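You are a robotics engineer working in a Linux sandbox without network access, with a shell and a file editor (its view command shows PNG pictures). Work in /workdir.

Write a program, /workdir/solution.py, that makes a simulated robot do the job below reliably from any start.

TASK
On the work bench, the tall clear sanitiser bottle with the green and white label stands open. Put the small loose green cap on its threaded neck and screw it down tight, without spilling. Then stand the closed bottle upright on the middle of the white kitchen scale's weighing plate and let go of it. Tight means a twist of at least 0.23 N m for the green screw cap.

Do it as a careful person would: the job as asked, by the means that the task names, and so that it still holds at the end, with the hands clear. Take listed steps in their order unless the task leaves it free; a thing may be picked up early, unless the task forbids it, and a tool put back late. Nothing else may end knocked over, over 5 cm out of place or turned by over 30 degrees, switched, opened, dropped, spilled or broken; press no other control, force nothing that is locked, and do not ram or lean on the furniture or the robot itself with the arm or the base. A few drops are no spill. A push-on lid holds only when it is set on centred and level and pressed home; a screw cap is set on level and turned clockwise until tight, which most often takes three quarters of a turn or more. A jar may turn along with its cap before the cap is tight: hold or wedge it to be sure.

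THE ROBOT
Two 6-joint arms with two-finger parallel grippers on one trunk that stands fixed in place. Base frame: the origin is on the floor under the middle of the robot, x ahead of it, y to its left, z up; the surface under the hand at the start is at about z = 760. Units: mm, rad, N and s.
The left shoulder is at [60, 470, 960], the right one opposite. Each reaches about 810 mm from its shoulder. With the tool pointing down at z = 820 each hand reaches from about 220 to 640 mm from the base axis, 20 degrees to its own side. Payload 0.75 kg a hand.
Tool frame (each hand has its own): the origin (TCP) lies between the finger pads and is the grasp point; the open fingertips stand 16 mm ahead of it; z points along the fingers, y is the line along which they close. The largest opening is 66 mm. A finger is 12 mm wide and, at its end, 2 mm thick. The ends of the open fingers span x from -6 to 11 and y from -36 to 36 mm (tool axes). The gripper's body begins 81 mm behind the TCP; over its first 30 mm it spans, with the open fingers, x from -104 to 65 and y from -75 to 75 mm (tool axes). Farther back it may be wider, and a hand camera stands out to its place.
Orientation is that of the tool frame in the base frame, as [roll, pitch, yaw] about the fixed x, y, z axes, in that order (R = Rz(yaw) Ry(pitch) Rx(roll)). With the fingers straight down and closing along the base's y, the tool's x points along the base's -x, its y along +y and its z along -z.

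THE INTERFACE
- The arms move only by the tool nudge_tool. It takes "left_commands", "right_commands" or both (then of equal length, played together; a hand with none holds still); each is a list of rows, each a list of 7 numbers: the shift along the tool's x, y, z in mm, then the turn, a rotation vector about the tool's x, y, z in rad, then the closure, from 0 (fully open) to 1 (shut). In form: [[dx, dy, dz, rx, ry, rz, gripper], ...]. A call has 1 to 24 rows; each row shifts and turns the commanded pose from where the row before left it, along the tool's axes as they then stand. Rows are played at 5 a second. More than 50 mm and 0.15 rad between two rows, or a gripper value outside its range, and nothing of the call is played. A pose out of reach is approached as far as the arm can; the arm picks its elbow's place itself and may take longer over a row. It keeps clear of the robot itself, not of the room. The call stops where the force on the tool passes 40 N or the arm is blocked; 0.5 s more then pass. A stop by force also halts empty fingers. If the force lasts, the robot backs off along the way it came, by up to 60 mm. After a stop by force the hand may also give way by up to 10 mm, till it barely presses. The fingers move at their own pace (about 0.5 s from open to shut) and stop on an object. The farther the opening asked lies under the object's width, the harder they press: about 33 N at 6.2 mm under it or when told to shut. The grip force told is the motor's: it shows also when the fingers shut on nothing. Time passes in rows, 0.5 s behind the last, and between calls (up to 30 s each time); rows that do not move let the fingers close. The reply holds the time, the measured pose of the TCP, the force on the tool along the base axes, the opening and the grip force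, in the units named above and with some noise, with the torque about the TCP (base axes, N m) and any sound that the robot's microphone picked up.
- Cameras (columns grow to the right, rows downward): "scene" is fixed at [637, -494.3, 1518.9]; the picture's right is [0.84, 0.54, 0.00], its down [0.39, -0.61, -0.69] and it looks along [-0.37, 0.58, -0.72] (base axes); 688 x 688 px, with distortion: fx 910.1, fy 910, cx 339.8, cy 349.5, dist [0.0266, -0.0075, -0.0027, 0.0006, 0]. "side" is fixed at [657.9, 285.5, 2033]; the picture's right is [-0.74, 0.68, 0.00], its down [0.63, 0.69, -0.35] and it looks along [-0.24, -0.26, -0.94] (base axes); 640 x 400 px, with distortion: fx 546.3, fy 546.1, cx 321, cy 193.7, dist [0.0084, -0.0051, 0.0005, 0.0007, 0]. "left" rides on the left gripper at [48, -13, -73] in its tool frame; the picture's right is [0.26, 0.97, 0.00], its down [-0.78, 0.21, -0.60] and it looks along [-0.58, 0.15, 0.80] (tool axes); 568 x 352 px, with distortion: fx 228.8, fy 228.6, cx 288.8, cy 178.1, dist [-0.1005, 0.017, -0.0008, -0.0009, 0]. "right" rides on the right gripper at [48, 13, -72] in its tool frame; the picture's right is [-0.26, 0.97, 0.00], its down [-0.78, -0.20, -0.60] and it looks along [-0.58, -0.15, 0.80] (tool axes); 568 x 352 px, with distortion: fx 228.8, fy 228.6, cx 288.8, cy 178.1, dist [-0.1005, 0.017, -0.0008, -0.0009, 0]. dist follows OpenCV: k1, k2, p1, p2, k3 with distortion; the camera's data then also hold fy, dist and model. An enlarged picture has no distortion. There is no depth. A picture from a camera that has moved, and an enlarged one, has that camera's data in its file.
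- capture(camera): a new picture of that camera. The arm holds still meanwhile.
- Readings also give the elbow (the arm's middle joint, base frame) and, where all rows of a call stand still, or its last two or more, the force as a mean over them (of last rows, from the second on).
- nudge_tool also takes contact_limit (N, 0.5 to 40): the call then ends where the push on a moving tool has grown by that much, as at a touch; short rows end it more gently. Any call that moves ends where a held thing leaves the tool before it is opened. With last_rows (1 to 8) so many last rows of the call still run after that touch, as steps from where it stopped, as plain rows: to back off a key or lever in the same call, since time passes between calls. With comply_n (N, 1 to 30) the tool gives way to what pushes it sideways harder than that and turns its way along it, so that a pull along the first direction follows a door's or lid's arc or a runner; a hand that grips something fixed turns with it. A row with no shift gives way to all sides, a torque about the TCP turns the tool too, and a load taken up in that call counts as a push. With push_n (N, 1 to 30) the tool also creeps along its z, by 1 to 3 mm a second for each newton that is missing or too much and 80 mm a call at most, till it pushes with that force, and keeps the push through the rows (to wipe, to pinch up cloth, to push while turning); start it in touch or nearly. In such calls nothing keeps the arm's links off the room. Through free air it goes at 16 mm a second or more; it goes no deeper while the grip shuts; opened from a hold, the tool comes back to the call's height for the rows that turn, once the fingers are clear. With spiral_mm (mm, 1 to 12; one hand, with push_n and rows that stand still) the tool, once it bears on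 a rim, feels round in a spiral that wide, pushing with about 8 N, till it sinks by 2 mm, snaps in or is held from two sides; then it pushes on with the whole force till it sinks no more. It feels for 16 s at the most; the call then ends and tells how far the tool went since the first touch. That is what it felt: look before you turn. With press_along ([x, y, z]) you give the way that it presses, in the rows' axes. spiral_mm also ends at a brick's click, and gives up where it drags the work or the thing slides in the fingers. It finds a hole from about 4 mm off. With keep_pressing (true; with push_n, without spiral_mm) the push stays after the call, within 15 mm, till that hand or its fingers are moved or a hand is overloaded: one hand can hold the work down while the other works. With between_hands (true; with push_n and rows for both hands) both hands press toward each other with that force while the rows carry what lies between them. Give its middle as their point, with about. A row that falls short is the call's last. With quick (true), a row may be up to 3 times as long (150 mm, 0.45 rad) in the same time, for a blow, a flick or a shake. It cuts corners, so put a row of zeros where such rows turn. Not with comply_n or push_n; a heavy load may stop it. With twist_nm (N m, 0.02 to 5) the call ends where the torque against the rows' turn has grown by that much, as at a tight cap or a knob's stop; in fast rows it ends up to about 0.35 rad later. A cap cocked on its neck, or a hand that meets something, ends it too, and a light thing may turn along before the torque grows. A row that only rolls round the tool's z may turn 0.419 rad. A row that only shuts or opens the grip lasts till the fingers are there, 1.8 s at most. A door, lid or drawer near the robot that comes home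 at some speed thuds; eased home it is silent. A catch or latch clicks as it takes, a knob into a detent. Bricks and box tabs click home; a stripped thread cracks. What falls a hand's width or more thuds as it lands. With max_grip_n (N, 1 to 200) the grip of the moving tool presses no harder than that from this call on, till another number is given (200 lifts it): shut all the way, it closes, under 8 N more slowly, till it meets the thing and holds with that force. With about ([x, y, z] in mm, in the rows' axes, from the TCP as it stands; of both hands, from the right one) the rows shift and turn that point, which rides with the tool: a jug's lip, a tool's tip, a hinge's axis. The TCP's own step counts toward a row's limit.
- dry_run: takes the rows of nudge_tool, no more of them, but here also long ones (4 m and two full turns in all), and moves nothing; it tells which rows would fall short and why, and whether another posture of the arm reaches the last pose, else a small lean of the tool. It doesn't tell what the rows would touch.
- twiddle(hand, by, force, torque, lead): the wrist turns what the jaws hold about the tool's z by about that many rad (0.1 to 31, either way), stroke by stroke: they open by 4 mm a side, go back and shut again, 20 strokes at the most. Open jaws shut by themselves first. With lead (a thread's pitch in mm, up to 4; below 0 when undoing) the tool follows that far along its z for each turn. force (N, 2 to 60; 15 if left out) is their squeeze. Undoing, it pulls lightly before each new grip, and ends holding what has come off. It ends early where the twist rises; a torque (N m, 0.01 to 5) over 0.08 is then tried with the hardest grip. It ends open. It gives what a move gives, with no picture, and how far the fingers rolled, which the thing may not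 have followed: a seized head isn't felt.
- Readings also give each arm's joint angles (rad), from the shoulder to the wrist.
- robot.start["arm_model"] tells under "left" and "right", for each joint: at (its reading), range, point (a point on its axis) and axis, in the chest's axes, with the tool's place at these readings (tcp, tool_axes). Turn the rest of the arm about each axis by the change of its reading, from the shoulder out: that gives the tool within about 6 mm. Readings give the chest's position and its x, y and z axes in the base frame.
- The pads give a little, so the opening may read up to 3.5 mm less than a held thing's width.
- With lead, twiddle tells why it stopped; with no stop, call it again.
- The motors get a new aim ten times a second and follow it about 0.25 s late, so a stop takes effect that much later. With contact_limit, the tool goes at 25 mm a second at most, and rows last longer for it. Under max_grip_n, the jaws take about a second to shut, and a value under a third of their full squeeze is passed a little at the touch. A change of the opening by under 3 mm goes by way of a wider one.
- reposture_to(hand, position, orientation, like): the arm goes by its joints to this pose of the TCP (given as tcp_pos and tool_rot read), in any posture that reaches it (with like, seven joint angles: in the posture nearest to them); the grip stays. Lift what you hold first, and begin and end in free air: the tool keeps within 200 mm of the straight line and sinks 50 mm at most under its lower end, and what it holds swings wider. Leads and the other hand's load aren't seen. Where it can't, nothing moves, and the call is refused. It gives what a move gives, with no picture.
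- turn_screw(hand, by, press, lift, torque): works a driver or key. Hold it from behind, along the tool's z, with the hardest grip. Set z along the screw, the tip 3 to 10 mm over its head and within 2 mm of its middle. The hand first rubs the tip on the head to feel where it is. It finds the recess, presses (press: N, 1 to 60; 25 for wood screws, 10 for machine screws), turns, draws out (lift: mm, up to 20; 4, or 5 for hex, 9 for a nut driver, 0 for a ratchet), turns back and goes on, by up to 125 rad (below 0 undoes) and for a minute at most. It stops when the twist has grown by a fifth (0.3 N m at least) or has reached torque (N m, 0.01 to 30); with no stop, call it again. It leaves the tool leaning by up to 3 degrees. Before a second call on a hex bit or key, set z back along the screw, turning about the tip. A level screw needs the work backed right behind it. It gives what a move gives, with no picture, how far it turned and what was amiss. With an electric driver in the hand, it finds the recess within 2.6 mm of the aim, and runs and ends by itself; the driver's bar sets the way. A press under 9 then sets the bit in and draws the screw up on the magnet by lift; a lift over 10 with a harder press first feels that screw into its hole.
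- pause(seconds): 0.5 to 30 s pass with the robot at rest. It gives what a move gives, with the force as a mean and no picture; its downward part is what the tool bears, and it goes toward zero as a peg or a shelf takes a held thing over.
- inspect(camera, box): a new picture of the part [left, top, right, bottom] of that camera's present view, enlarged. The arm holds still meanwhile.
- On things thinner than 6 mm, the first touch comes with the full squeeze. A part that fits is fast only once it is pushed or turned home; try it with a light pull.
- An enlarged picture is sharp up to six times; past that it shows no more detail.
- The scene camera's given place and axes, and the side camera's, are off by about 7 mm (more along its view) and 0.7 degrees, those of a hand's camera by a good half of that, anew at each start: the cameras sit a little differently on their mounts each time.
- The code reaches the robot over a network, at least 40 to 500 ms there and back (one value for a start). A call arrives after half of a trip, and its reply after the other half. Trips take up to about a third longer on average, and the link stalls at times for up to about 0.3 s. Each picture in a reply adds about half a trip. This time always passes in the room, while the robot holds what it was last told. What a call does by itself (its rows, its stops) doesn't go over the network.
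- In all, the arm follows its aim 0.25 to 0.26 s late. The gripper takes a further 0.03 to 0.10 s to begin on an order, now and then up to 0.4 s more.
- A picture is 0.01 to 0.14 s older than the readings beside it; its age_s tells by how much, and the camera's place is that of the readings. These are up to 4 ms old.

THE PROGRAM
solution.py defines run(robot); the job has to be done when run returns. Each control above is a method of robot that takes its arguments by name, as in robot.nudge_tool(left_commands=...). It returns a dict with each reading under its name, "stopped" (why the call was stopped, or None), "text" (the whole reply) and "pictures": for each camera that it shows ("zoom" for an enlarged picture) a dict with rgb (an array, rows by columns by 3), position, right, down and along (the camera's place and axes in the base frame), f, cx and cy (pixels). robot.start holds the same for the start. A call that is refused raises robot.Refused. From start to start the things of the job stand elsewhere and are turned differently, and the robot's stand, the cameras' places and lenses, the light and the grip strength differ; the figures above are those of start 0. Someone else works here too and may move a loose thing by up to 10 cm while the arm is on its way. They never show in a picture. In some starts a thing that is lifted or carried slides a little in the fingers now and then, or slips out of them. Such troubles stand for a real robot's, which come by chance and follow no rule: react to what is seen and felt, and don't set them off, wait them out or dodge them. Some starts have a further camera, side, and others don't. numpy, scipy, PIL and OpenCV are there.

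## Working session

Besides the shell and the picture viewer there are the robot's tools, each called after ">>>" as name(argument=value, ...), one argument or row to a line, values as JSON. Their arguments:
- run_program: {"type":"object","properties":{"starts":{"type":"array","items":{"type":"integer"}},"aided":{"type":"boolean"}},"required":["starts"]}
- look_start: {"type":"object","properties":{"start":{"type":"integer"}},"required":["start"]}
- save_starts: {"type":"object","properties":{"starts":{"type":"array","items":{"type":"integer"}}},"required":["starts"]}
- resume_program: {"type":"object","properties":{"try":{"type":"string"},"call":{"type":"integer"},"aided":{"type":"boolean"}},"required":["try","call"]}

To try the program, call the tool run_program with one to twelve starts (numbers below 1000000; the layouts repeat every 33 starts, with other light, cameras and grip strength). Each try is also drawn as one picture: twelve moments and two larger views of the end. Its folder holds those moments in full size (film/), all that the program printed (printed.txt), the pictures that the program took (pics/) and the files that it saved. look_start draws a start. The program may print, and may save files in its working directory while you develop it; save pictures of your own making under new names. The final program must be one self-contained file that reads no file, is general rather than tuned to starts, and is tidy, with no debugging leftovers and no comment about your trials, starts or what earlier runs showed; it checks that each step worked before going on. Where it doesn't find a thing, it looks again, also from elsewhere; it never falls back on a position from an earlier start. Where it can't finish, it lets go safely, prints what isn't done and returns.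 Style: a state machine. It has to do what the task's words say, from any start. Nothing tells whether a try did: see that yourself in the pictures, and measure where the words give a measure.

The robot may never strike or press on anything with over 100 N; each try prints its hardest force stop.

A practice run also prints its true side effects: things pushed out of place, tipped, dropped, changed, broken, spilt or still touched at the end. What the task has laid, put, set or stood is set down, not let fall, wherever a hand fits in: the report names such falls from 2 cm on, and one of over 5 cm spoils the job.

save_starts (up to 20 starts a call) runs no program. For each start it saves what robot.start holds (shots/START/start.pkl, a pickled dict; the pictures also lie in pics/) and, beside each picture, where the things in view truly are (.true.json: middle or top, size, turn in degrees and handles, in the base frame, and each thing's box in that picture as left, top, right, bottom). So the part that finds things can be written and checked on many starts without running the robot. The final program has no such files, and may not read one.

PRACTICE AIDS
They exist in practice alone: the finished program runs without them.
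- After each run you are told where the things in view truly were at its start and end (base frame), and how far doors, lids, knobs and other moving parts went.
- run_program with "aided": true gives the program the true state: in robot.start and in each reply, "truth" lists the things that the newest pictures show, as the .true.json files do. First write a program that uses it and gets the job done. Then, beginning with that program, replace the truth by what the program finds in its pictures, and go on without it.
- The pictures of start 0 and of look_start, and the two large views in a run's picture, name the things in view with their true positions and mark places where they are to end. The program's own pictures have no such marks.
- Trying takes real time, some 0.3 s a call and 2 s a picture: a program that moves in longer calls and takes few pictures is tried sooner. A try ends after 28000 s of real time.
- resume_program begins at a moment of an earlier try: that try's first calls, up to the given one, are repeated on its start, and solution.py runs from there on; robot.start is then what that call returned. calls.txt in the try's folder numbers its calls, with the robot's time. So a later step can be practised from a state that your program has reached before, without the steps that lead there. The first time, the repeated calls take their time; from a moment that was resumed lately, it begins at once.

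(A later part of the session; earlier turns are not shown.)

>>> run_program(
  starts=[40,41,43,45,49,53,56,57,60,63],
  aided=true,
)

```text
start 40: the program ran to its end; ended at 242 s after 210 calls; force stops 0; side effects: none; picture: runs/013_start40/film.png
truly, at the start (base frame, mm): sanitiser refill bottle middle [404.0, -118.0, 848.0], turned 92.0 degrees; kitchen scale pan top [520.0, 162.0, 778.0], turned 180.0 degrees; kitchen scale tare button middle [465.0, 266.0, 779.0], slid to -0.0 (shut 0.0, open 2.0); kitchen scale middle [520.0, 180.0, 769.0], turned 180.0 degrees; green screw cap middle [480.0, -140.0, 768.0], turned 180.0 degrees; pink spray button middle [620.0, -80.0, 871.0], slid to -0.0 (shut 0.0, open 5.0); clear spray cover middle [620.0, -80.0, 867.0], turned -170.0 degrees; pink spray top middle [620.0, -80.0, 813.0], turned -170.0 degrees; small pink-topped spray bottle middle [620.0, -80.0, 805.0], turned -170.0 degrees; small orange pump middle [625.0, -165.0, 871.0], slid to -0.0 (shut 0.0, open 6.0); orange pump top middle [620.0, -165.0, 812.0], turned 4.0 degrees; white spray button middle [620.0, -250.0, 871.0], slid to -0.0 (shut 0.0, open 5.0); clear spray cover middle [620.0, -250.0, 867.0], turned 165.0 degrees; white spray top middle [620.0, -250.0, 813.0], turned 165.0 degrees
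truly, at the end (base frame, mm): sanitiser refill bottle middle [520.0, 164.0, 866.0], turned 88.0 degrees; kitchen scale pan top [520.0, 162.0, 778.0], turned 180.0 degrees; green screw cap middle [520.0, 164.0, 948.0], turned 111.0 degrees; kitchen scale tare button middle [465.0, 266.0, 779.0], slid to -0.0 (shut 0.0, open 2.0); large white pump head middle [631.0, -390.0, 992.0], slid to -0.0 (shut 0.0, open 14.0); kitchen scale middle [520.0, 180.0, 769.0], turned 180.0 degrees; large white pump top middle [635.0, -395.0, 869.0], turned -146.0 degrees; white spray button middle [620.0, -250.0, 871.0], slid to -0.0 (shut 0.0, open 5.0); clear spray cover middle [620.0, -250.0, 867.0], turned 165.0 degrees; large white-topped pump bottle middle [635.0, -395.0, 858.0], turned -146.0 degrees; white spray top middle [620.0, -250.0, 813.0], turned 165.0 degrees; small orange pump middle [625.0, -165.0, 871.0], slid to -0.0 (shut 0.0, open 6.0); small white-topped spray bottle middle [620.0, -250.0, 805.0], turned 165.0 degrees; orange pump top middle [620.0, -165.0, 812.0], turned 4.0 degrees; blue spray button middle [770.0, 40.0, 871.0], slid to -0.0 (shut 0.0, open 5.0); clear spray cover middle [770.0, 40.0, 867.0], turned 180.0 degrees
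truly, parts that move: kitchen scale tare button slides from 0 (shut) to 2 (open) mm: -0 at the start, -0 to -0 on the way, -0 at the end; pink spray button slides from 0 (shut) to 5 (open) mm: -0 at the start, -0 to -0 on the way, -0 at the end; small orange pump slides from 0 (shut) to 6 (open) mm: -0 at the start, -0 to -0 on the way, -0 at the end; white spray button slides from 0 (shut) to 5 (open) mm: -0 at the start, -0 to -0 on the way, -0 at the end; large white pump head slides from 0 (shut) to 14 (open) mm: -0 at the start, -0 to -0 on the way, -0 at the end; blue spray button slides from 0 (shut) to 5 (open) mm: -0 at the start, -0 to -0 on the way, -0 at the end
shift_bottle: stopped in row 1 (left hand): the held thing left the tool; the commanded pose is now the measured one
carry_bottle: stopped in row 1 (left hand): the held thing left the tool; the commanded pose is now the measured one
Done: the closed bottle stands 4 mm from the middle of the weighing plate.

start 41: the program ran to its end; ended at 261 s after 211 calls; force stops 0; side effects: none; picture: runs/013_start41/film.png
truly, at the start (base frame, mm): sanitiser refill bottle middle [365.0, -5.0, 848.0], turned -1.0 degrees; kitchen scale pan top [470.0, 212.0, 778.0], turned -180.0 degrees; green screw cap middle [430.0, -90.0, 768.0], turned -180.0 degrees; small orange pump middle [575.0, -115.0, 871.0], slid to -0.0 (shut 0.0, open 6.0); white spray button middle [570.0, -200.0, 871.0], slid to -0.0 (shut 0.0, open 5.0); clear spray cover middle [570.0, -200.0, 867.0], turned 165.0 degrees; pink spray button middle [570.0, -30.0, 871.0], slid to -0.0 (shut 0.0, open 5.0); clear spray cover middle [570.0, -30.0, 867.0], turned -170.0 degrees; orange pump top middle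 [570.0, -115.0, 812.0], turned 4.0 degrees; white spray top middle [570.0, -200.0, 813.0], turned 165.0 degrees; kitchen scale middle [470.0, 230.0, 769.0], turned -180.0 degrees; pink spray top middle [570.0, -30.0, 813.0], turned -170.0 degrees; kitchen scale tare button middle [415.0, 316.0, 779.0], slid to -0.0 (shut 0.0, open 2.0); large white pump head middle [581.0, -340.0, 992.0], slid to -0.0 (shut 0.0, open 14.0); small orange-topped lotion bottle middle [570.0, -115.0, 805.0], turned 4.0 degrees; small white-topped spray bottle middle [570.0, -200.0, 805.0], turned 165.0 degrees
truly, at the end (base frame, mm): sanitiser refill bottle middle [473.0, 213.0, 866.0], turned -6.0 degrees; kitchen scale pan top [470.0, 212.0, 778.0], turned -180.0 degrees; green screw cap middle [473.0, 213.0, 948.0], turned -171.0 degrees; kitchen scale tare button middle [415.0, 316.0, 779.0], slid to -0.0 (shut 0.0, open 2.0); kitchen scale middle [470.0, 230.0, 769.0], turned -180.0 degrees; large white pump head middle [581.0, -340.0, 992.0], slid to -0.0 (shut 0.0, open 14.0); large white pump top middle [585.0, -345.0, 869.0], turned -146.0 degrees; white spray button middle [570.0, -200.0, 871.0], slid to -0.0 (shut 0.0, open 5.0); clear spray cover middle [570.0, -200.0, 867.0], turned 165.0 degrees; large white-topped pump bottle middle [585.0, -345.0, 858.0], turned -146.0 degrees; white spray top middle [570.0, -200.0, 813.0], turned 165.0 degrees; small orange pump middle [575.0, -115.0, 871.0], slid to -0.0 (shut 0.0, open 6.0); blue spray button middle [720.0, 90.0, 871.0], slid to -0.0 (shut 0.0, open 5.0); clear spray cover middle [720.0, 90.0, 867.0], turned 180.0 degrees; small white-topped spray bottle middle [570.0, -200.0, 805.0], turned 165.0 degrees; orange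 pump top middle [570.0, -115.0, 812.0], turned 4.0 degrees
truly, parts that move: small orange pump slides from 0 (shut) to 6 (open) mm: -0 at the start, -0 to -0 on the way, -0 at the end; white spray button slides from 0 (shut) to 5 (open) mm: -0 at the start, -0 to -0 on the way, -0 at the end; pink spray button slides from 0 (shut) to 5 (open) mm: -0 at the start, -0 to -0 on the way, -0 at the end; kitchen scale tare button slides from 0 (shut) to 2 (open) mm: -0 at the start, -0 to -0 on the way, -0 at the end; large white pump head slides from 0 (shut) to 14 (open) mm: -0 at the start, -0 to -0 on the way, -0 at the end; blue spray button slides from 0 (shut) to 5 (open) mm: -0 at the start, -0 to -0 on the way, -0 at the end
Done: the closed bottle stands 5 mm from the middle of the weighing plate.

start 43: the program ran to its end; ended at 185 s after 169 calls; force stops 0; side effects: none; picture: runs/013_start43/film.png
truly, at the start (base frame, mm): sanitiser refill bottle middle [378.0, 65.0, 848.0], turned -111.0 degrees; kitchen scale pan top [520.0, 162.0, 778.0], turned 180.0 degrees; kitchen scale tare button middle [465.0, 266.0, 779.0], slid to -0.0 (shut 0.0, open 2.0); green screw cap middle [480.0, -140.0, 768.0], turned 180.0 degrees; kitchen scale middle [520.0, 180.0, 769.0], turned 180.0 degrees; pink spray button middle [620.0, -80.0, 871.0], slid to -0.0 (shut 0.0, open 5.0); clear spray cover middle [620.0, -80.0, 867.0], turned -170.0 degrees; small orange pump middle [625.0, -165.0, 871.0], slid to -0.0 (shut 0.0, open 6.0); pink spray top middle [620.0, -80.0, 813.0], turned -170.0 degrees; orange pump top middle [620.0, -165.0, 812.0], turned 4.0 degrees; white spray button middle [620.0, -250.0, 871.0], slid to -0.0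 (shut 0.0, open 5.0); clear spray cover middle [620.0, -250.0, 867.0], turned 165.0 degrees; white spray top middle [620.0, -250.0, 813.0], turned 165.0 degrees; small pink-topped spray bottle middle [620.0, -80.0, 805.0], turned -170.0 degrees; small orange-topped lotion bottle middle [620.0, -165.0, 805.0], turned 4.0 degrees; small white-topped spray bottle middle [620.0, -250.0, 805.0], turned 165.0 degrees
truly, at the end (base frame, mm): sanitiser refill bottle middle [523.0, 161.0, 866.0], turned -110.0 degrees; kitchen scale pan top [520.0, 162.0, 778.0], turned 180.0 degrees; green screw cap middle [523.0, 161.0, 948.0], turned 137.0 degrees; kitchen scale tare button middle [465.0, 266.0, 779.0], slid to -0.0 (shut 0.0, open 2.0); kitchen scale middle [520.0, 180.0, 769.0], turned 180.0 degrees; large white pump head middle [631.0, -390.0, 992.0], slid to -0.0 (shut 0.0, open 14.0); large white pump top middle [635.0, -395.0, 869.0], turned -146.0 degrees; white spray button middle [620.0, -250.0, 871.0], slid to -0.0 (shut 0.0, open 5.0); clear spray cover middle [620.0, -250.0, 867.0], turned 165.0 degrees; white spray top middle [620.0, -250.0, 813.0], turned 165.0 degrees; blue spray button middle [770.0, 40.0, 871.0], slid to -0.0 (shut 0.0, open 5.0); clear spray cover middle [770.0, 40.0, 867.0], turned 180.0 degrees; small orange pump middle [625.0, -165.0, 871.0], slid to -0.0 (shut 0.0, open 6.0); blue spray top middle [770.0, 40.0, 813.0], turned 180.0 degrees; orange pump top middle [620.0, -165.0, 812.0], turned 4.0 degrees; large white-topped pump bottle middle [635.0, -395.0, 858.0], turned -146.0 degrees
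truly, parts that move: kitchen scale tare button slides from 0 (shut) to 2 (open) mm: -0 at the start, -0 to -0 on the way, -0 at the end; pink spray button slides from 0 (shut) to 5 (open) mm: -0 at the start, -0 to -0 on the way, -0 at the end; small orange pump slides from 0 (shut) to 6 (open) mm: -0 at the start, -0 to -0 on the way, -0 at the end; white spray button slides from 0 (shut) to 5 (open) mm: -0 at the start, -0 to -0 on the way, -0 at the end; large white pump head slides from 0 (shut) to 14 (open) mm: -0 at the start, -0 to -0 on the way, -0 at the end; blue spray button slides from 0 (shut) to 5 (open) mm: -0 at the start, -0 to -0 on the way, -0 at the end
Done: the closed bottle stands 3 mm from the middle of the weighing plate.

start 45: the program ran to its end; ended at 157 s after 175 calls; force stops 0; side effects: none; picture: runs/013_start45/film.png
truly, at the start (base frame, mm): sanitiser refill bottle middle [427.0, -60.0, 848.0], turned 149.0 degrees; kitchen scale pan top [470.0, 162.0, 778.0], turned 180.0 degrees; kitchen scale middle [470.0, 180.0, 769.0], turned 180.0 degrees; kitchen scale tare button middle [415.0, 266.0, 779.0], slid to -0.0 (shut 0.0, open 2.0); pink spray button middle [570.0, -80.0, 871.0], slid to -0.0 (shut 0.0, open 5.0); clear spray cover middle [570.0, -80.0, 867.0], turned -170.0 degrees; pink spray top middle [570.0, -80.0, 813.0], turned -170.0 degrees; green screw cap middle [430.0, -140.0, 768.0], turned 180.0 degrees; small pink-topped spray bottle middle [570.0, -80.0, 805.0], turned -170.0 degrees; small orange pump middle [575.0, -165.0, 871.0], slid to -0.0 (shut 0.0, open 6.0); orange pump top middle [570.0, -165.0, 812.0], turned 4.0 degrees; white spray button middle [570.0, -250.0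, 871.0], slid to -0.0 (shut 0.0, open 5.0); clear spray cover middle [570.0, -250.0, 867.0], turned 165.0 degrees; white spray top middle [570.0, -250.0, 813.0], turned 165.0 degrees; small orange-topped lotion bottle middle [570.0, -165.0, 805.0], turned 4.0 degrees; blue spray button middle [720.0, 40.0, 871.0], slid to -0.0 (shut 0.0, open 5.0)
truly, at the end (base frame, mm): sanitiser refill bottle middle [465.0, 165.0, 866.0], turned 148.0 degrees; kitchen scale pan top [470.0, 162.0, 778.0], turned 180.0 degrees; green screw cap middle [465.0, 165.0, 948.0], turned -174.0 degrees; kitchen scale tare button middle [415.0, 266.0, 779.0], slid to -0.0 (shut 0.0, open 2.0); kitchen scale middle [470.0, 180.0, 769.0], turned 180.0 degrees; large white pump head middle [581.0, -390.0, 992.0], slid to -0.0 (shut 0.0, open 14.0); large white pump top middle [585.0, -395.0, 869.0], turned -146.0 degrees; white spray button middle [570.0, -250.0, 871.0], slid to -0.0 (shut 0.0, open 5.0); clear spray cover middle [570.0, -250.0, 867.0], turned 165.0 degrees; white spray top middle [570.0, -250.0, 813.0], turned 165.0 degrees; small orange pump middle [575.0, -165.0, 871.0], slid to -0.0 (shut 0.0, open 6.0); large white-topped pump bottle middle [585.0, -395.0, 858.0], turned -146.0 degrees; orange pump top middle [570.0, -165.0, 812.0], turned 4.0 degrees; small white-topped spray bottle middle [570.0, -250.0, 805.0], turned 165.0 degrees; blue spray button middle [720.0, 40.0, 871.0], slid to -0.0 (shut 0.0, open 5.0); clear spray cover middle [720.0, 40.0, 867.0], turned 180.0 degrees
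truly, parts that move: kitchen scale tare button slides from 0 (shut) to 2 (open) mm: -0 at the start, -0 to -0 on the way, -0 at the end; pink spray button slides from 0 (shut) to 5 (open) mm: -0 at the start, -0 to -0 on the way, -0 at the end; small orange pump slides from 0 (shut) to 6 (open) mm: -0 at the start, -0 to -0 on the way, -0 at the end; white spray button slides from 0 (shut) to 5 (open) mm: -0 at the start, -0 to -0 on the way, -0 at the end; blue spray button slides from 0 (shut) to 5 (open) mm: -0 at the start, -0 to -0 on the way, -0 at the end; large white pump head slides from 0 (shut) to 14 (open) mm: -0 at the start, -0 to -0 on the way, -0 at the end
Done: the closed bottle stands 7 mm from the middle of the weighing plate.

start 49: the program ran to its end; ended at 159 s after 176 calls; force stops 0; side effects: none; picture: runs/013_start49/film.png
truly, at the start (base frame, mm): sanitiser refill bottle middle [474.0, -48.0, 848.0], turned -131.0 degrees; kitchen scale pan top [470.0, 162.0, 778.0], turned 180.0 degrees; kitchen scale middle [470.0, 180.0, 769.0], turned 180.0 degrees; kitchen scale tare button middle [415.0, 266.0, 779.0], slid to -0.0 (shut 0.0, open 2.0); green screw cap middle [430.0, -140.0, 768.0], turned 180.0 degrees; small orange pump middle [575.0, -165.0, 871.0], slid to -0.0 (shut 0.0, open 6.0); pink spray button middle [570.0, -80.0, 871.0], slid to -0.0 (shut 0.0, open 5.0); clear spray cover middle [570.0, -80.0, 867.0], turned -170.0 degrees; white spray button middle [570.0, -250.0, 871.0], slid to -0.0 (shut 0.0, open 5.0); clear spray cover middle [570.0, -250.0, 867.0], turned 165.0 degrees; pink spray top middle [570.0, -80.0, 813.0], turned -170.0 degrees; orange pump top middle [570.0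, -165.0, 812.0], turned 4.0 degrees; large white pump head middle [581.0, -390.0, 992.0], slid to -0.0 (shut 0.0, open 14.0); white spray top middle [570.0, -250.0, 813.0], turned 165.0 degrees; small pink-topped spray bottle middle [570.0, -80.0, 805.0], turned -170.0 degrees; small orange-topped lotion bottle middle [570.0, -165.0, 805.0], turned 4.0 degrees
truly, at the end (base frame, mm): sanitiser refill bottle middle [462.0, 161.0, 866.0], turned -134.0 degrees; kitchen scale pan top [470.0, 162.0, 778.0], turned 180.0 degrees; green screw cap middle [462.0, 161.0, 948.0], turned -151.0 degrees; kitchen scale tare button middle [415.0, 266.0, 779.0], slid to -0.0 (shut 0.0, open 2.0); kitchen scale middle [470.0, 180.0, 769.0], turned 180.0 degrees; large white pump head middle [581.0, -390.0, 992.0], slid to -0.0 (shut 0.0, open 14.0); large white pump top middle [585.0, -395.0, 869.0], turned -146.0 degrees; white spray button middle [570.0, -250.0, 871.0], slid to -0.0 (shut 0.0, open 5.0); clear spray cover middle [570.0, -250.0, 867.0], turned 165.0 degrees; white spray top middle [570.0, -250.0, 813.0], turned 165.0 degrees; small orange pump middle [575.0, -165.0, 871.0], slid to -0.0 (shut 0.0, open 6.0); large white-topped pump bottle middle [585.0, -395.0, 858.0], turned -146.0 degrees; orange pump top middle [570.0, -165.0, 812.0], turned 4.0 degrees; small white-topped spray bottle middle [570.0, -250.0, 805.0], turned 165.0 degrees; blue spray button middle [720.0, 40.0, 871.0], slid to -0.0 (shut 0.0, open 5.0); clear spray cover middle [720.0, 40.0, 867.0], turned 180.0 degrees
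truly, parts that move: kitchen scale tare button slides from 0 (shut) to 2 (open) mm: -0 at the start, -0 to -0 on the way, -0 at the end; small orange pump slides from 0 (shut) to 6 (open) mm: -0 at the start, -0 to -0 on the way, -0 at the end; pink spray button slides from 0 (shut) to 5 (open) mm: -0 at the start, -0 to -0 on the way, -0 at the end; white spray button slides from 0 (shut) to 5 (open) mm: -0 at the start, -0 to -0 on the way, -0 at the end; large white pump head slides from 0 (shut) to 14 (open) mm: -0 at the start, -0 to -0 on the way, -0 at the end; blue spray button slides from 0 (shut) to 5 (open) mm: -0 at the start, -0 to -0 on the way, -0 at the end
Done: the closed bottle stands 8 mm from the middle of the weighing plate.

start 53: the program ran to its end; ended at 171 s after 180 calls; force stops 0; side effects: none; picture: runs/013_start53/film.png
truly, at the start (base frame, mm): sanitiser refill bottle middle [360.0, -124.0, 848.0], turned 162.0 degrees; kitchen scale pan top [470.0, 112.0, 778.0], turned -180.0 degrees; small orange pump middle [575.0, -215.0, 871.0], slid to -0.0 (shut 0.0, open 6.0); green screw cap middle [430.0, -190.0, 768.0], turned -180.0 degrees; white spray button middle [570.0, -300.0, 871.0], slid to -0.0 (shut 0.0, open 5.0); clear spray cover middle [570.0, -300.0, 867.0], turned 165.0 degrees; pink spray button middle [570.0, -130.0, 871.0], slid to -0.0 (shut 0.0, open 5.0); clear spray cover middle [570.0, -130.0, 867.0], turned -170.0 degrees; orange pump top middle [570.0, -215.0, 812.0], turned 4.0 degrees; white spray top middle [570.0, -300.0, 813.0], turned 165.0 degrees; pink spray top middle [570.0, -130.0, 813.0], turned -170.0 degrees; small orange-topped lotion bottle middle [570.0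, -215.0, 805.0], turned 4.0 degrees; small white-topped spray bottle middle [570.0, -300.0, 805.0], turned 165.0 degrees; small pink-topped spray bottle middle [570.0, -130.0, 805.0], turned -170.0 degrees; large white pump top middle [585.0, -445.0, 869.0], turned -146.0 degrees; kitchen scale middle [470.0, 130.0, 769.0], turned -180.0 degrees
truly, at the end (base frame, mm): sanitiser refill bottle middle [471.0, 110.0, 866.0], turned 164.0 degrees; kitchen scale pan top [470.0, 112.0, 778.0], turned -180.0 degrees; green screw cap middle [471.0, 110.0, 948.0], turned 111.0 degrees; kitchen scale tare button middle [415.0, 216.0, 779.0], slid to -0.0 (shut 0.0, open 2.0); kitchen scale middle [470.0, 130.0, 769.0], turned -180.0 degrees; large white pump head middle [581.0, -440.0, 992.0], slid to -0.0 (shut 0.0, open 14.0); white spray button middle [570.0, -300.0, 871.0], slid to -0.0 (shut 0.0, open 5.0); clear spray cover middle [570.0, -300.0, 867.0], turned 165.0 degrees; small orange pump middle [575.0, -215.0, 871.0], slid to -0.0 (shut 0.0, open 6.0); white spray top middle [570.0, -300.0, 813.0], turned 165.0 degrees; large white pump top middle [585.0, -445.0, 869.0], turned -146.0 degrees; orange pump top middle [570.0, -215.0, 812.0], turned 4.0 degrees; pink spray button middle [570.0, -130.0, 871.0], slid to -0.0 (shut 0.0, open 5.0); clear spray cover middle [570.0, -130.0, 867.0], turned -170.0 degrees; small white-topped spray bottle middle [570.0, -300.0, 805.0], turned 165.0 degrees; pink spray top middle [570.0, -130.0, 813.0], turned -170.0 degrees
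truly, parts that move: small orange pump slides from 0 (shut) to 6 (open) mm: -0 at the start, -0 to -0 on the way, -0 at the end; white spray button slides from 0 (shut) to 5 (open) mm: -0 at the start, -0 to -0 on the way, -0 at the end; pink spray button slides from 0 (shut) to 5 (open) mm: -0 at the start, -0 to -0 on the way, -0 at the end; kitchen scale tare button slides from 0 (shut) to 2 (open) mm: -0 at the start, -0 to -0 on the way, -0 at the end; large white pump head slides from 0 (shut) to 14 (open) mm: -0 at the start, -0 to -0 on the way, -0 at the end; blue spray button slides from 0 (shut) to 5 (open) mm: -0 at the start, -0 to -0 on the way, -0 at the end
Done: the closed bottle stands 6 mm from the middle of the weighing plate.

start 56: the program ran to its end; ended at 224 s after 169 calls; force stops 0; side effects: none; picture: runs/013_start56/film.png
truly, at the start (base frame, mm): sanitiser refill bottle middle [411.0, -61.0, 848.0], turned -95.0 degrees; kitchen scale pan top [470.0, 162.0, 778.0], turned 180.0 degrees; kitchen scale tare button middle [415.0, 266.0, 779.0], slid to -0.0 (shut 0.0, open 2.0); kitchen scale middle [470.0, 180.0, 769.0], turned 180.0 degrees; pink spray button middle [570.0, -80.0, 871.0], slid to -0.0 (shut 0.0, open 5.0); clear spray cover middle [570.0, -80.0, 867.0], turned -170.0 degrees; green screw cap middle [430.0, -140.0, 768.0], turned 180.0 degrees; pink spray top middle [570.0, -80.0, 813.0], turned -170.0 degrees; small orange pump middle [575.0, -165.0, 871.0], slid to -0.0 (shut 0.0, open 6.0); small pink-topped spray bottle middle [570.0, -80.0, 805.0], turned -170.0 degrees; orange pump top middle [570.0, -165.0, 812.0], turned 4.0 degrees; white spray button middle [570.0, -250.0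, 871.0], slid to -0.0 (shut 0.0, open 5.0); clear spray cover middle [570.0, -250.0, 867.0], turned 165.0 degrees; white spray top middle [570.0, -250.0, 813.0], turned 165.0 degrees; small orange-topped lotion bottle middle [570.0, -165.0, 805.0], turned 4.0 degrees; blue spray button middle [720.0, 40.0, 871.0], slid to -0.0 (shut 0.0, open 5.0)
truly, at the end (base frame, mm): sanitiser refill bottle middle [467.0, 164.0, 866.0], turned -94.0 degrees; kitchen scale pan top [470.0, 162.0, 778.0], turned 180.0 degrees; green screw cap middle [467.0, 164.0, 948.0], turned -171.0 degrees; kitchen scale tare button middle [415.0, 266.0, 779.0], slid to -0.0 (shut 0.0, open 2.0); kitchen scale middle [470.0, 180.0, 769.0], turned 180.0 degrees; large white pump head middle [581.0, -390.0, 992.0], slid to -0.0 (shut 0.0, open 14.0); large white pump top middle [585.0, -395.0, 869.0], turned -146.0 degrees; white spray button middle [570.0, -250.0, 871.0], slid to -0.0 (shut 0.0, open 5.0); clear spray cover middle [570.0, -250.0, 867.0], turned 165.0 degrees; white spray top middle [570.0, -250.0, 813.0], turned 165.0 degrees; small orange pump middle [575.0, -165.0, 871.0], slid to -0.0 (shut 0.0, open 6.0); large white-topped pump bottle middle [585.0, -395.0, 858.0], turned -146.0 degrees; orange pump top middle [570.0, -165.0, 812.0], turned 4.0 degrees; small white-topped spray bottle middle [570.0, -250.0, 805.0], turned 165.0 degrees; blue spray button middle [720.0, 40.0, 871.0], slid to -0.0 (shut 0.0, open 5.0); clear spray cover middle [720.0, 40.0, 867.0], turned 180.0 degrees
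truly, parts that move: kitchen scale tare button slides from 0 (shut) to 2 (open) mm: -0 at the start, -0 to -0 on the way, -0 at the end; pink spray button slides from 0 (shut) to 5 (open) mm: -0 at the start, -0 to -0 on the way, -0 at the end; small orange pump slides from 0 (shut) to 6 (open) mm: -0 at the start, -0 to -0 on the way, -0 at the end; white spray button slides from 0 (shut) to 5 (open) mm: -0 at the start, -0 to -0 on the way, -0 at the end; blue spray button slides from 0 (shut) to 5 (open) mm: -0 at the start, -0 to -0 on the way, -0 at the end; large white pump head slides from 0 (shut) to 14 (open) mm: -0 at the start, -0 to -0 on the way, -0 at the end
Done: the closed bottle stands 4 mm from the middle of the weighing plate.

start 57: the program ran to its end; ended at 183 s after 187 calls; force stops 0; side effects: none; picture: runs/013_start57/film.png
truly, at the start (base frame, mm): sanitiser refill bottle middle [347.0, -138.0, 848.0], turned 172.0 degrees; kitchen scale pan top [470.0, 112.0, 778.0], turned -180.0 degrees; large white pump head middle [581.0, -440.0, 992.0], slid to -0.0 (shut 0.0, open 14.0); white spray button middle [570.0, -300.0, 871.0], slid to -0.0 (shut 0.0, open 5.0); clear spray cover middle [570.0, -300.0, 867.0], turned 165.0 degrees; small orange pump middle [575.0, -215.0, 871.0], slid to -0.0 (shut 0.0, open 6.0); large white pump top middle [585.0, -445.0, 869.0], turned -146.0 degrees; kitchen scale tare button middle [415.0, 216.0, 779.0], slid to -0.0 (shut 0.0, open 2.0); kitchen scale middle [470.0, 130.0, 769.0], turned -180.0 degrees; white spray top middle [570.0, -300.0, 813.0], turned 165.0 degrees; orange pump top middle [570.0, -215.0, 812.0], turned 4.0 degrees; green screw cap middle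 [430.0, -190.0, 768.0], turned -180.0 degrees; pink spray button middle [570.0, -130.0, 871.0], slid to -0.0 (shut 0.0, open 5.0); clear spray cover middle [570.0, -130.0, 867.0], turned -170.0 degrees; small white-topped spray bottle middle [570.0, -300.0, 805.0], turned 165.0 degrees; pink spray top middle [570.0, -130.0, 813.0], turned -170.0 degrees
truly, at the end (base frame, mm): sanitiser refill bottle middle [473.0, 112.0, 866.0], turned 172.0 degrees; kitchen scale pan top [470.0, 112.0, 778.0], turned 180.0 degrees; green screw cap middle [473.0, 112.0, 948.0], turned -173.0 degrees; kitchen scale tare button middle [415.0, 216.0, 779.0], slid to -0.0 (shut 0.0, open 2.0); kitchen scale middle [470.0, 130.0, 769.0], turned 180.0 degrees; pink spray button middle [570.0, -130.0, 871.0], slid to -0.0 (shut 0.0, open 5.0); clear spray cover middle [570.0, -130.0, 867.0], turned -170.0 degrees; pink spray top middle [570.0, -130.0, 813.0], turned -170.0 degrees; small orange pump middle [575.0, -215.0, 871.0], slid to -0.0 (shut 0.0, open 6.0); orange pump top middle [570.0, -215.0, 812.0], turned 4.0 degrees; blue spray button middle [720.0, -10.0, 871.0], slid to -0.0 (shut 0.0, open 5.0); clear spray cover middle [720.0, -10.0, 867.0], turned 180.0 degrees; blue spray top middle [720.0, -10.0, 813.0], turned 180.0 degrees; white spray button middle [570.0, -300.0, 871.0], slid to -0.0 (shut 0.0, open 5.0); clear spray cover middle [570.0, -300.0, 867.0], turned 165.0 degrees; small pink-topped spray bottle middle [570.0, -130.0, 805.0], turned -170.0 degrees
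truly, parts that move: large white pump head slides from 0 (shut) to 14 (open) mm: -0 at the start, -0 to -0 on the way, -0 at the end; white spray button slides from 0 (shut) to 5 (open) mm: -0 at the start, -0 to -0 on the way, -0 at the end; small orange pump slides from 0 (shut) to 6 (open) mm: -0 at the start, -0 to -0 on the way, -0 at the end; kitchen scale tare button slides from 0 (shut) to 2 (open) mm: -0 at the start, -0 to -0 on the way, -0 at the end; pink spray button slides from 0 (shut) to 5 (open) mm: -0 at the start, -0 to -0 on the way, -0 at the end; blue spray button slides from 0 (shut) to 5 (open) mm: -0 at the start, -0 to -0 on the way, -0 at the end
carry_bottle: stopped in row 1 (left hand): the held thing left the tool; the commanded pose is now the measured one
Done: the closed bottle stands 3 mm from the middle of the weighing plate.

start 60: the program ran to its end; ended at 226 s after 200 calls; force stops 0; side effects: none; picture: runs/013_start60/film.png
truly, at the start (base frame, mm): sanitiser refill bottle middle [467.0, 17.0, 848.0], turned -80.0 degrees; kitchen scale pan top [470.0, 162.0, 778.0], turned -180.0 degrees; kitchen scale tare button middle [415.0, 266.0, 779.0], slid to -0.0 (shut 0.0, open 2.0); kitchen scale middle [470.0, 180.0, 769.0], turned -180.0 degrees; green screw cap middle [430.0, -140.0, 768.0], turned -180.0 degrees; pink spray button middle [570.0, -80.0, 871.0], slid to -0.0 (shut 0.0, open 5.0); clear spray cover middle [570.0, -80.0, 867.0], turned -170.0 degrees; small orange pump middle [575.0, -165.0, 871.0], slid to -0.0 (shut 0.0, open 6.0); pink spray top middle [570.0, -80.0, 813.0], turned -170.0 degrees; orange pump top middle [570.0, -165.0, 812.0], turned 4.0 degrees; white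 spray button middle [570.0, -250.0, 871.0], slid to -0.0 (shut 0.0, open 5.0); clear spray cover middle [570.0, -250.0, 867.0], turned 165.0 degrees; white spray top middle [570.0, -250.0, 813.0], turned 165.0 degrees; small pink-topped spray bottle middle [570.0, -80.0, 805.0], turned -170.0 degrees; large white pump head middle [581.0, -390.0, 992.0], slid to -0.0 (shut 0.0, open 14.0); small orange-topped lotion bottle middle [570.0, -165.0, 805.0], turned 4.0 degrees
truly, at the end (base frame, mm): sanitiser refill bottle middle [475.0, 161.0, 866.0], turned -79.0 degrees; kitchen scale pan top [470.0, 162.0, 778.0], turned -180.0 degrees; green screw cap middle [475.0, 161.0, 948.0], turned 171.0 degrees; kitchen scale tare button middle [415.0, 266.0, 779.0], slid to -0.0 (shut 0.0, open 2.0); kitchen scale middle [470.0, 180.0, 769.0], turned -180.0 degrees; pink spray button middle [570.0, -80.0, 871.0], slid to -0.0 (shut 0.0, open 5.0); clear spray cover middle [570.0, -80.0, 867.0], turned -170.0 degrees; small orange pump middle [575.0, -165.0, 871.0], slid to -0.0 (shut 0.0, open 6.0); pink spray top middle [570.0, -80.0, 813.0], turned -170.0 degrees; orange pump top middle [570.0, -165.0, 812.0], turned 4.0 degrees; white spray button middle [570.0, -250.0, 871.0], slid to -0.0 (shut 0.0, open 5.0); clear spray cover middle [570.0, -250.0, 867.0], turned 165.0 degrees; blue spray button middle [720.0, 40.0, 871.0], slid to -0.0 (shut 0.0, open 5.0); clear spray cover middle [720.0, 40.0, 867.0], turned 180.0 degrees; white spray top middle [570.0, -250.0, 813.0], turned 165.0 degrees; blue spray top middle [720.0, 40.0, 813.0], turned 180.0 degrees
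truly, parts that move: kitchen scale tare button slides from 0 (shut) to 2 (open) mm: -0 at the start, -0 to -0 on the way, -0 at the end; pink spray button slides from 0 (shut) to 5 (open) mm: -0 at the start, -0 to -0 on the way, -0 at the end; small orange pump slides from 0 (shut) to 6 (open) mm: -0 at the start, -0 to -0 on the way, -0 at the end; white spray button slides from 0 (shut) to 5 (open) mm: -0 at the start, -0 to -0 on the way, -0 at the end; large white pump head slides from 0 (shut) to 14 (open) mm: -0 at the start, -0 to -0 on the way, -0 at the end; blue spray button slides from 0 (shut) to 5 (open) mm: -0 at the start, -0 to -0 on the way, -0 at the end
carry_bottle: stopped in row 10 (left hand): the held thing left the tool; the commanded pose is now the measured one
Done: the closed bottle stands 5 mm from the middle of the weighing plate.

start 63: the program ran to its end; ended at 168 s after 177 calls; force stops 0; side effects: none; picture: runs/013_start63/film.png
truly, at the start (base frame, mm): sanitiser refill bottle middle [515.0, -22.0, 848.0], turned -30.0 degrees; kitchen scale pan top [520.0, 162.0, 778.0], turned -180.0 degrees; green screw cap middle [480.0, -140.0, 768.0], turned -180.0 degrees; kitchen scale tare button middle [465.0, 266.0, 779.0], slid to -0.0 (shut 0.0, open 2.0); kitchen scale middle [520.0, 180.0, 769.0], turned -180.0 degrees; small orange pump middle [625.0, -165.0, 871.0], slid to -0.0 (shut 0.0, open 6.0); pink spray button middle [620.0, -80.0, 871.0], slid to -0.0 (shut 0.0, open 5.0); clear spray cover middle [620.0, -80.0, 867.0], turned -170.0 degrees; white spray button middle [620.0, -250.0, 871.0], slid to -0.0 (shut 0.0, open 5.0); clear spray cover middle [620.0, -250.0, 867.0],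 turned 165.0 degrees; orange pump top middle [620.0, -165.0, 812.0], turned 4.0 degrees; pink spray top middle [620.0, -80.0, 813.0], turned -170.0 degrees; white spray top middle [620.0, -250.0, 813.0], turned 165.0 degrees; small orange-topped lotion bottle middle [620.0, -165.0, 805.0], turned 4.0 degrees; large white pump head middle [631.0, -390.0, 992.0], slid to -0.0 (shut 0.0, open 14.0); small pink-topped spray bottle middle [620.0, -80.0, 805.0], turned -170.0 degrees
truly, at the end (base frame, mm): sanitiser refill bottle middle [522.0, 164.0, 866.0], turned -30.0 degrees; kitchen scale pan top [520.0, 162.0, 778.0], turned 180.0 degrees; green screw cap middle [522.0, 164.0, 948.0], turned -173.0 degrees; kitchen scale tare button middle [465.0, 266.0, 779.0], slid to -0.0 (shut 0.0, open 2.0); kitchen scale middle [520.0, 180.0, 769.0], turned 180.0 degrees; large white pump head middle [631.0, -390.0, 992.0], slid to -0.0 (shut 0.0, open 14.0); large white pump top middle [635.0, -395.0, 869.0], turned -146.0 degrees; white spray button middle [620.0, -250.0, 871.0], slid to -0.0 (shut 0.0, open 5.0); clear spray cover middle [620.0, -250.0, 867.0], turned 165.0 degrees; white spray top middle [620.0, -250.0, 813.0], turned 165.0 degrees; blue spray button middle [770.0, 40.0, 871.0], slid to -0.0 (shut 0.0, open 5.0); clear spray cover middle [770.0, 40.0, 867.0], turned 180.0 degrees; small orange pump middle [625.0, -165.0, 871.0], slid to -0.0 (shut 0.0, open 6.0); blue spray top middle [770.0, 40.0, 813.0], turned 180.0 degrees; large white-topped pump bottle middle [635.0, -395.0, 858.0], turned -146.0 degrees; orange pump top middle [620.0, -165.0, 812.0], turned 4.0 degrees
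truly, parts that move: kitchen scale tare button slides from 0 (shut) to 2 (open) mm: -0 at the start, -0 to -0 on the way, -0 at the end; small orange pump slides from 0 (shut) to 6 (open) mm: -0 at the start, -0 to -0 on the way, -0 at the end; pink spray button slides from 0 (shut) to 5 (open) mm: -0 at the start, -0 to -0 on the way, -0 at the end; white spray button slides from 0 (shut) to 5 (open) mm: -0 at the start, -0 to -0 on the way, -0 at the end; large white pump head slides from 0 (shut) to 14 (open) mm: -0 at the start, -0 to -0 on the way, -0 at the end; blue spray button slides from 0 (shut) to 5 (open) mm: -0 at the start, -0 to -0 on the way, -0 at the end
Done: the closed bottle stands 2 mm from the middle of the weighing plate.
```

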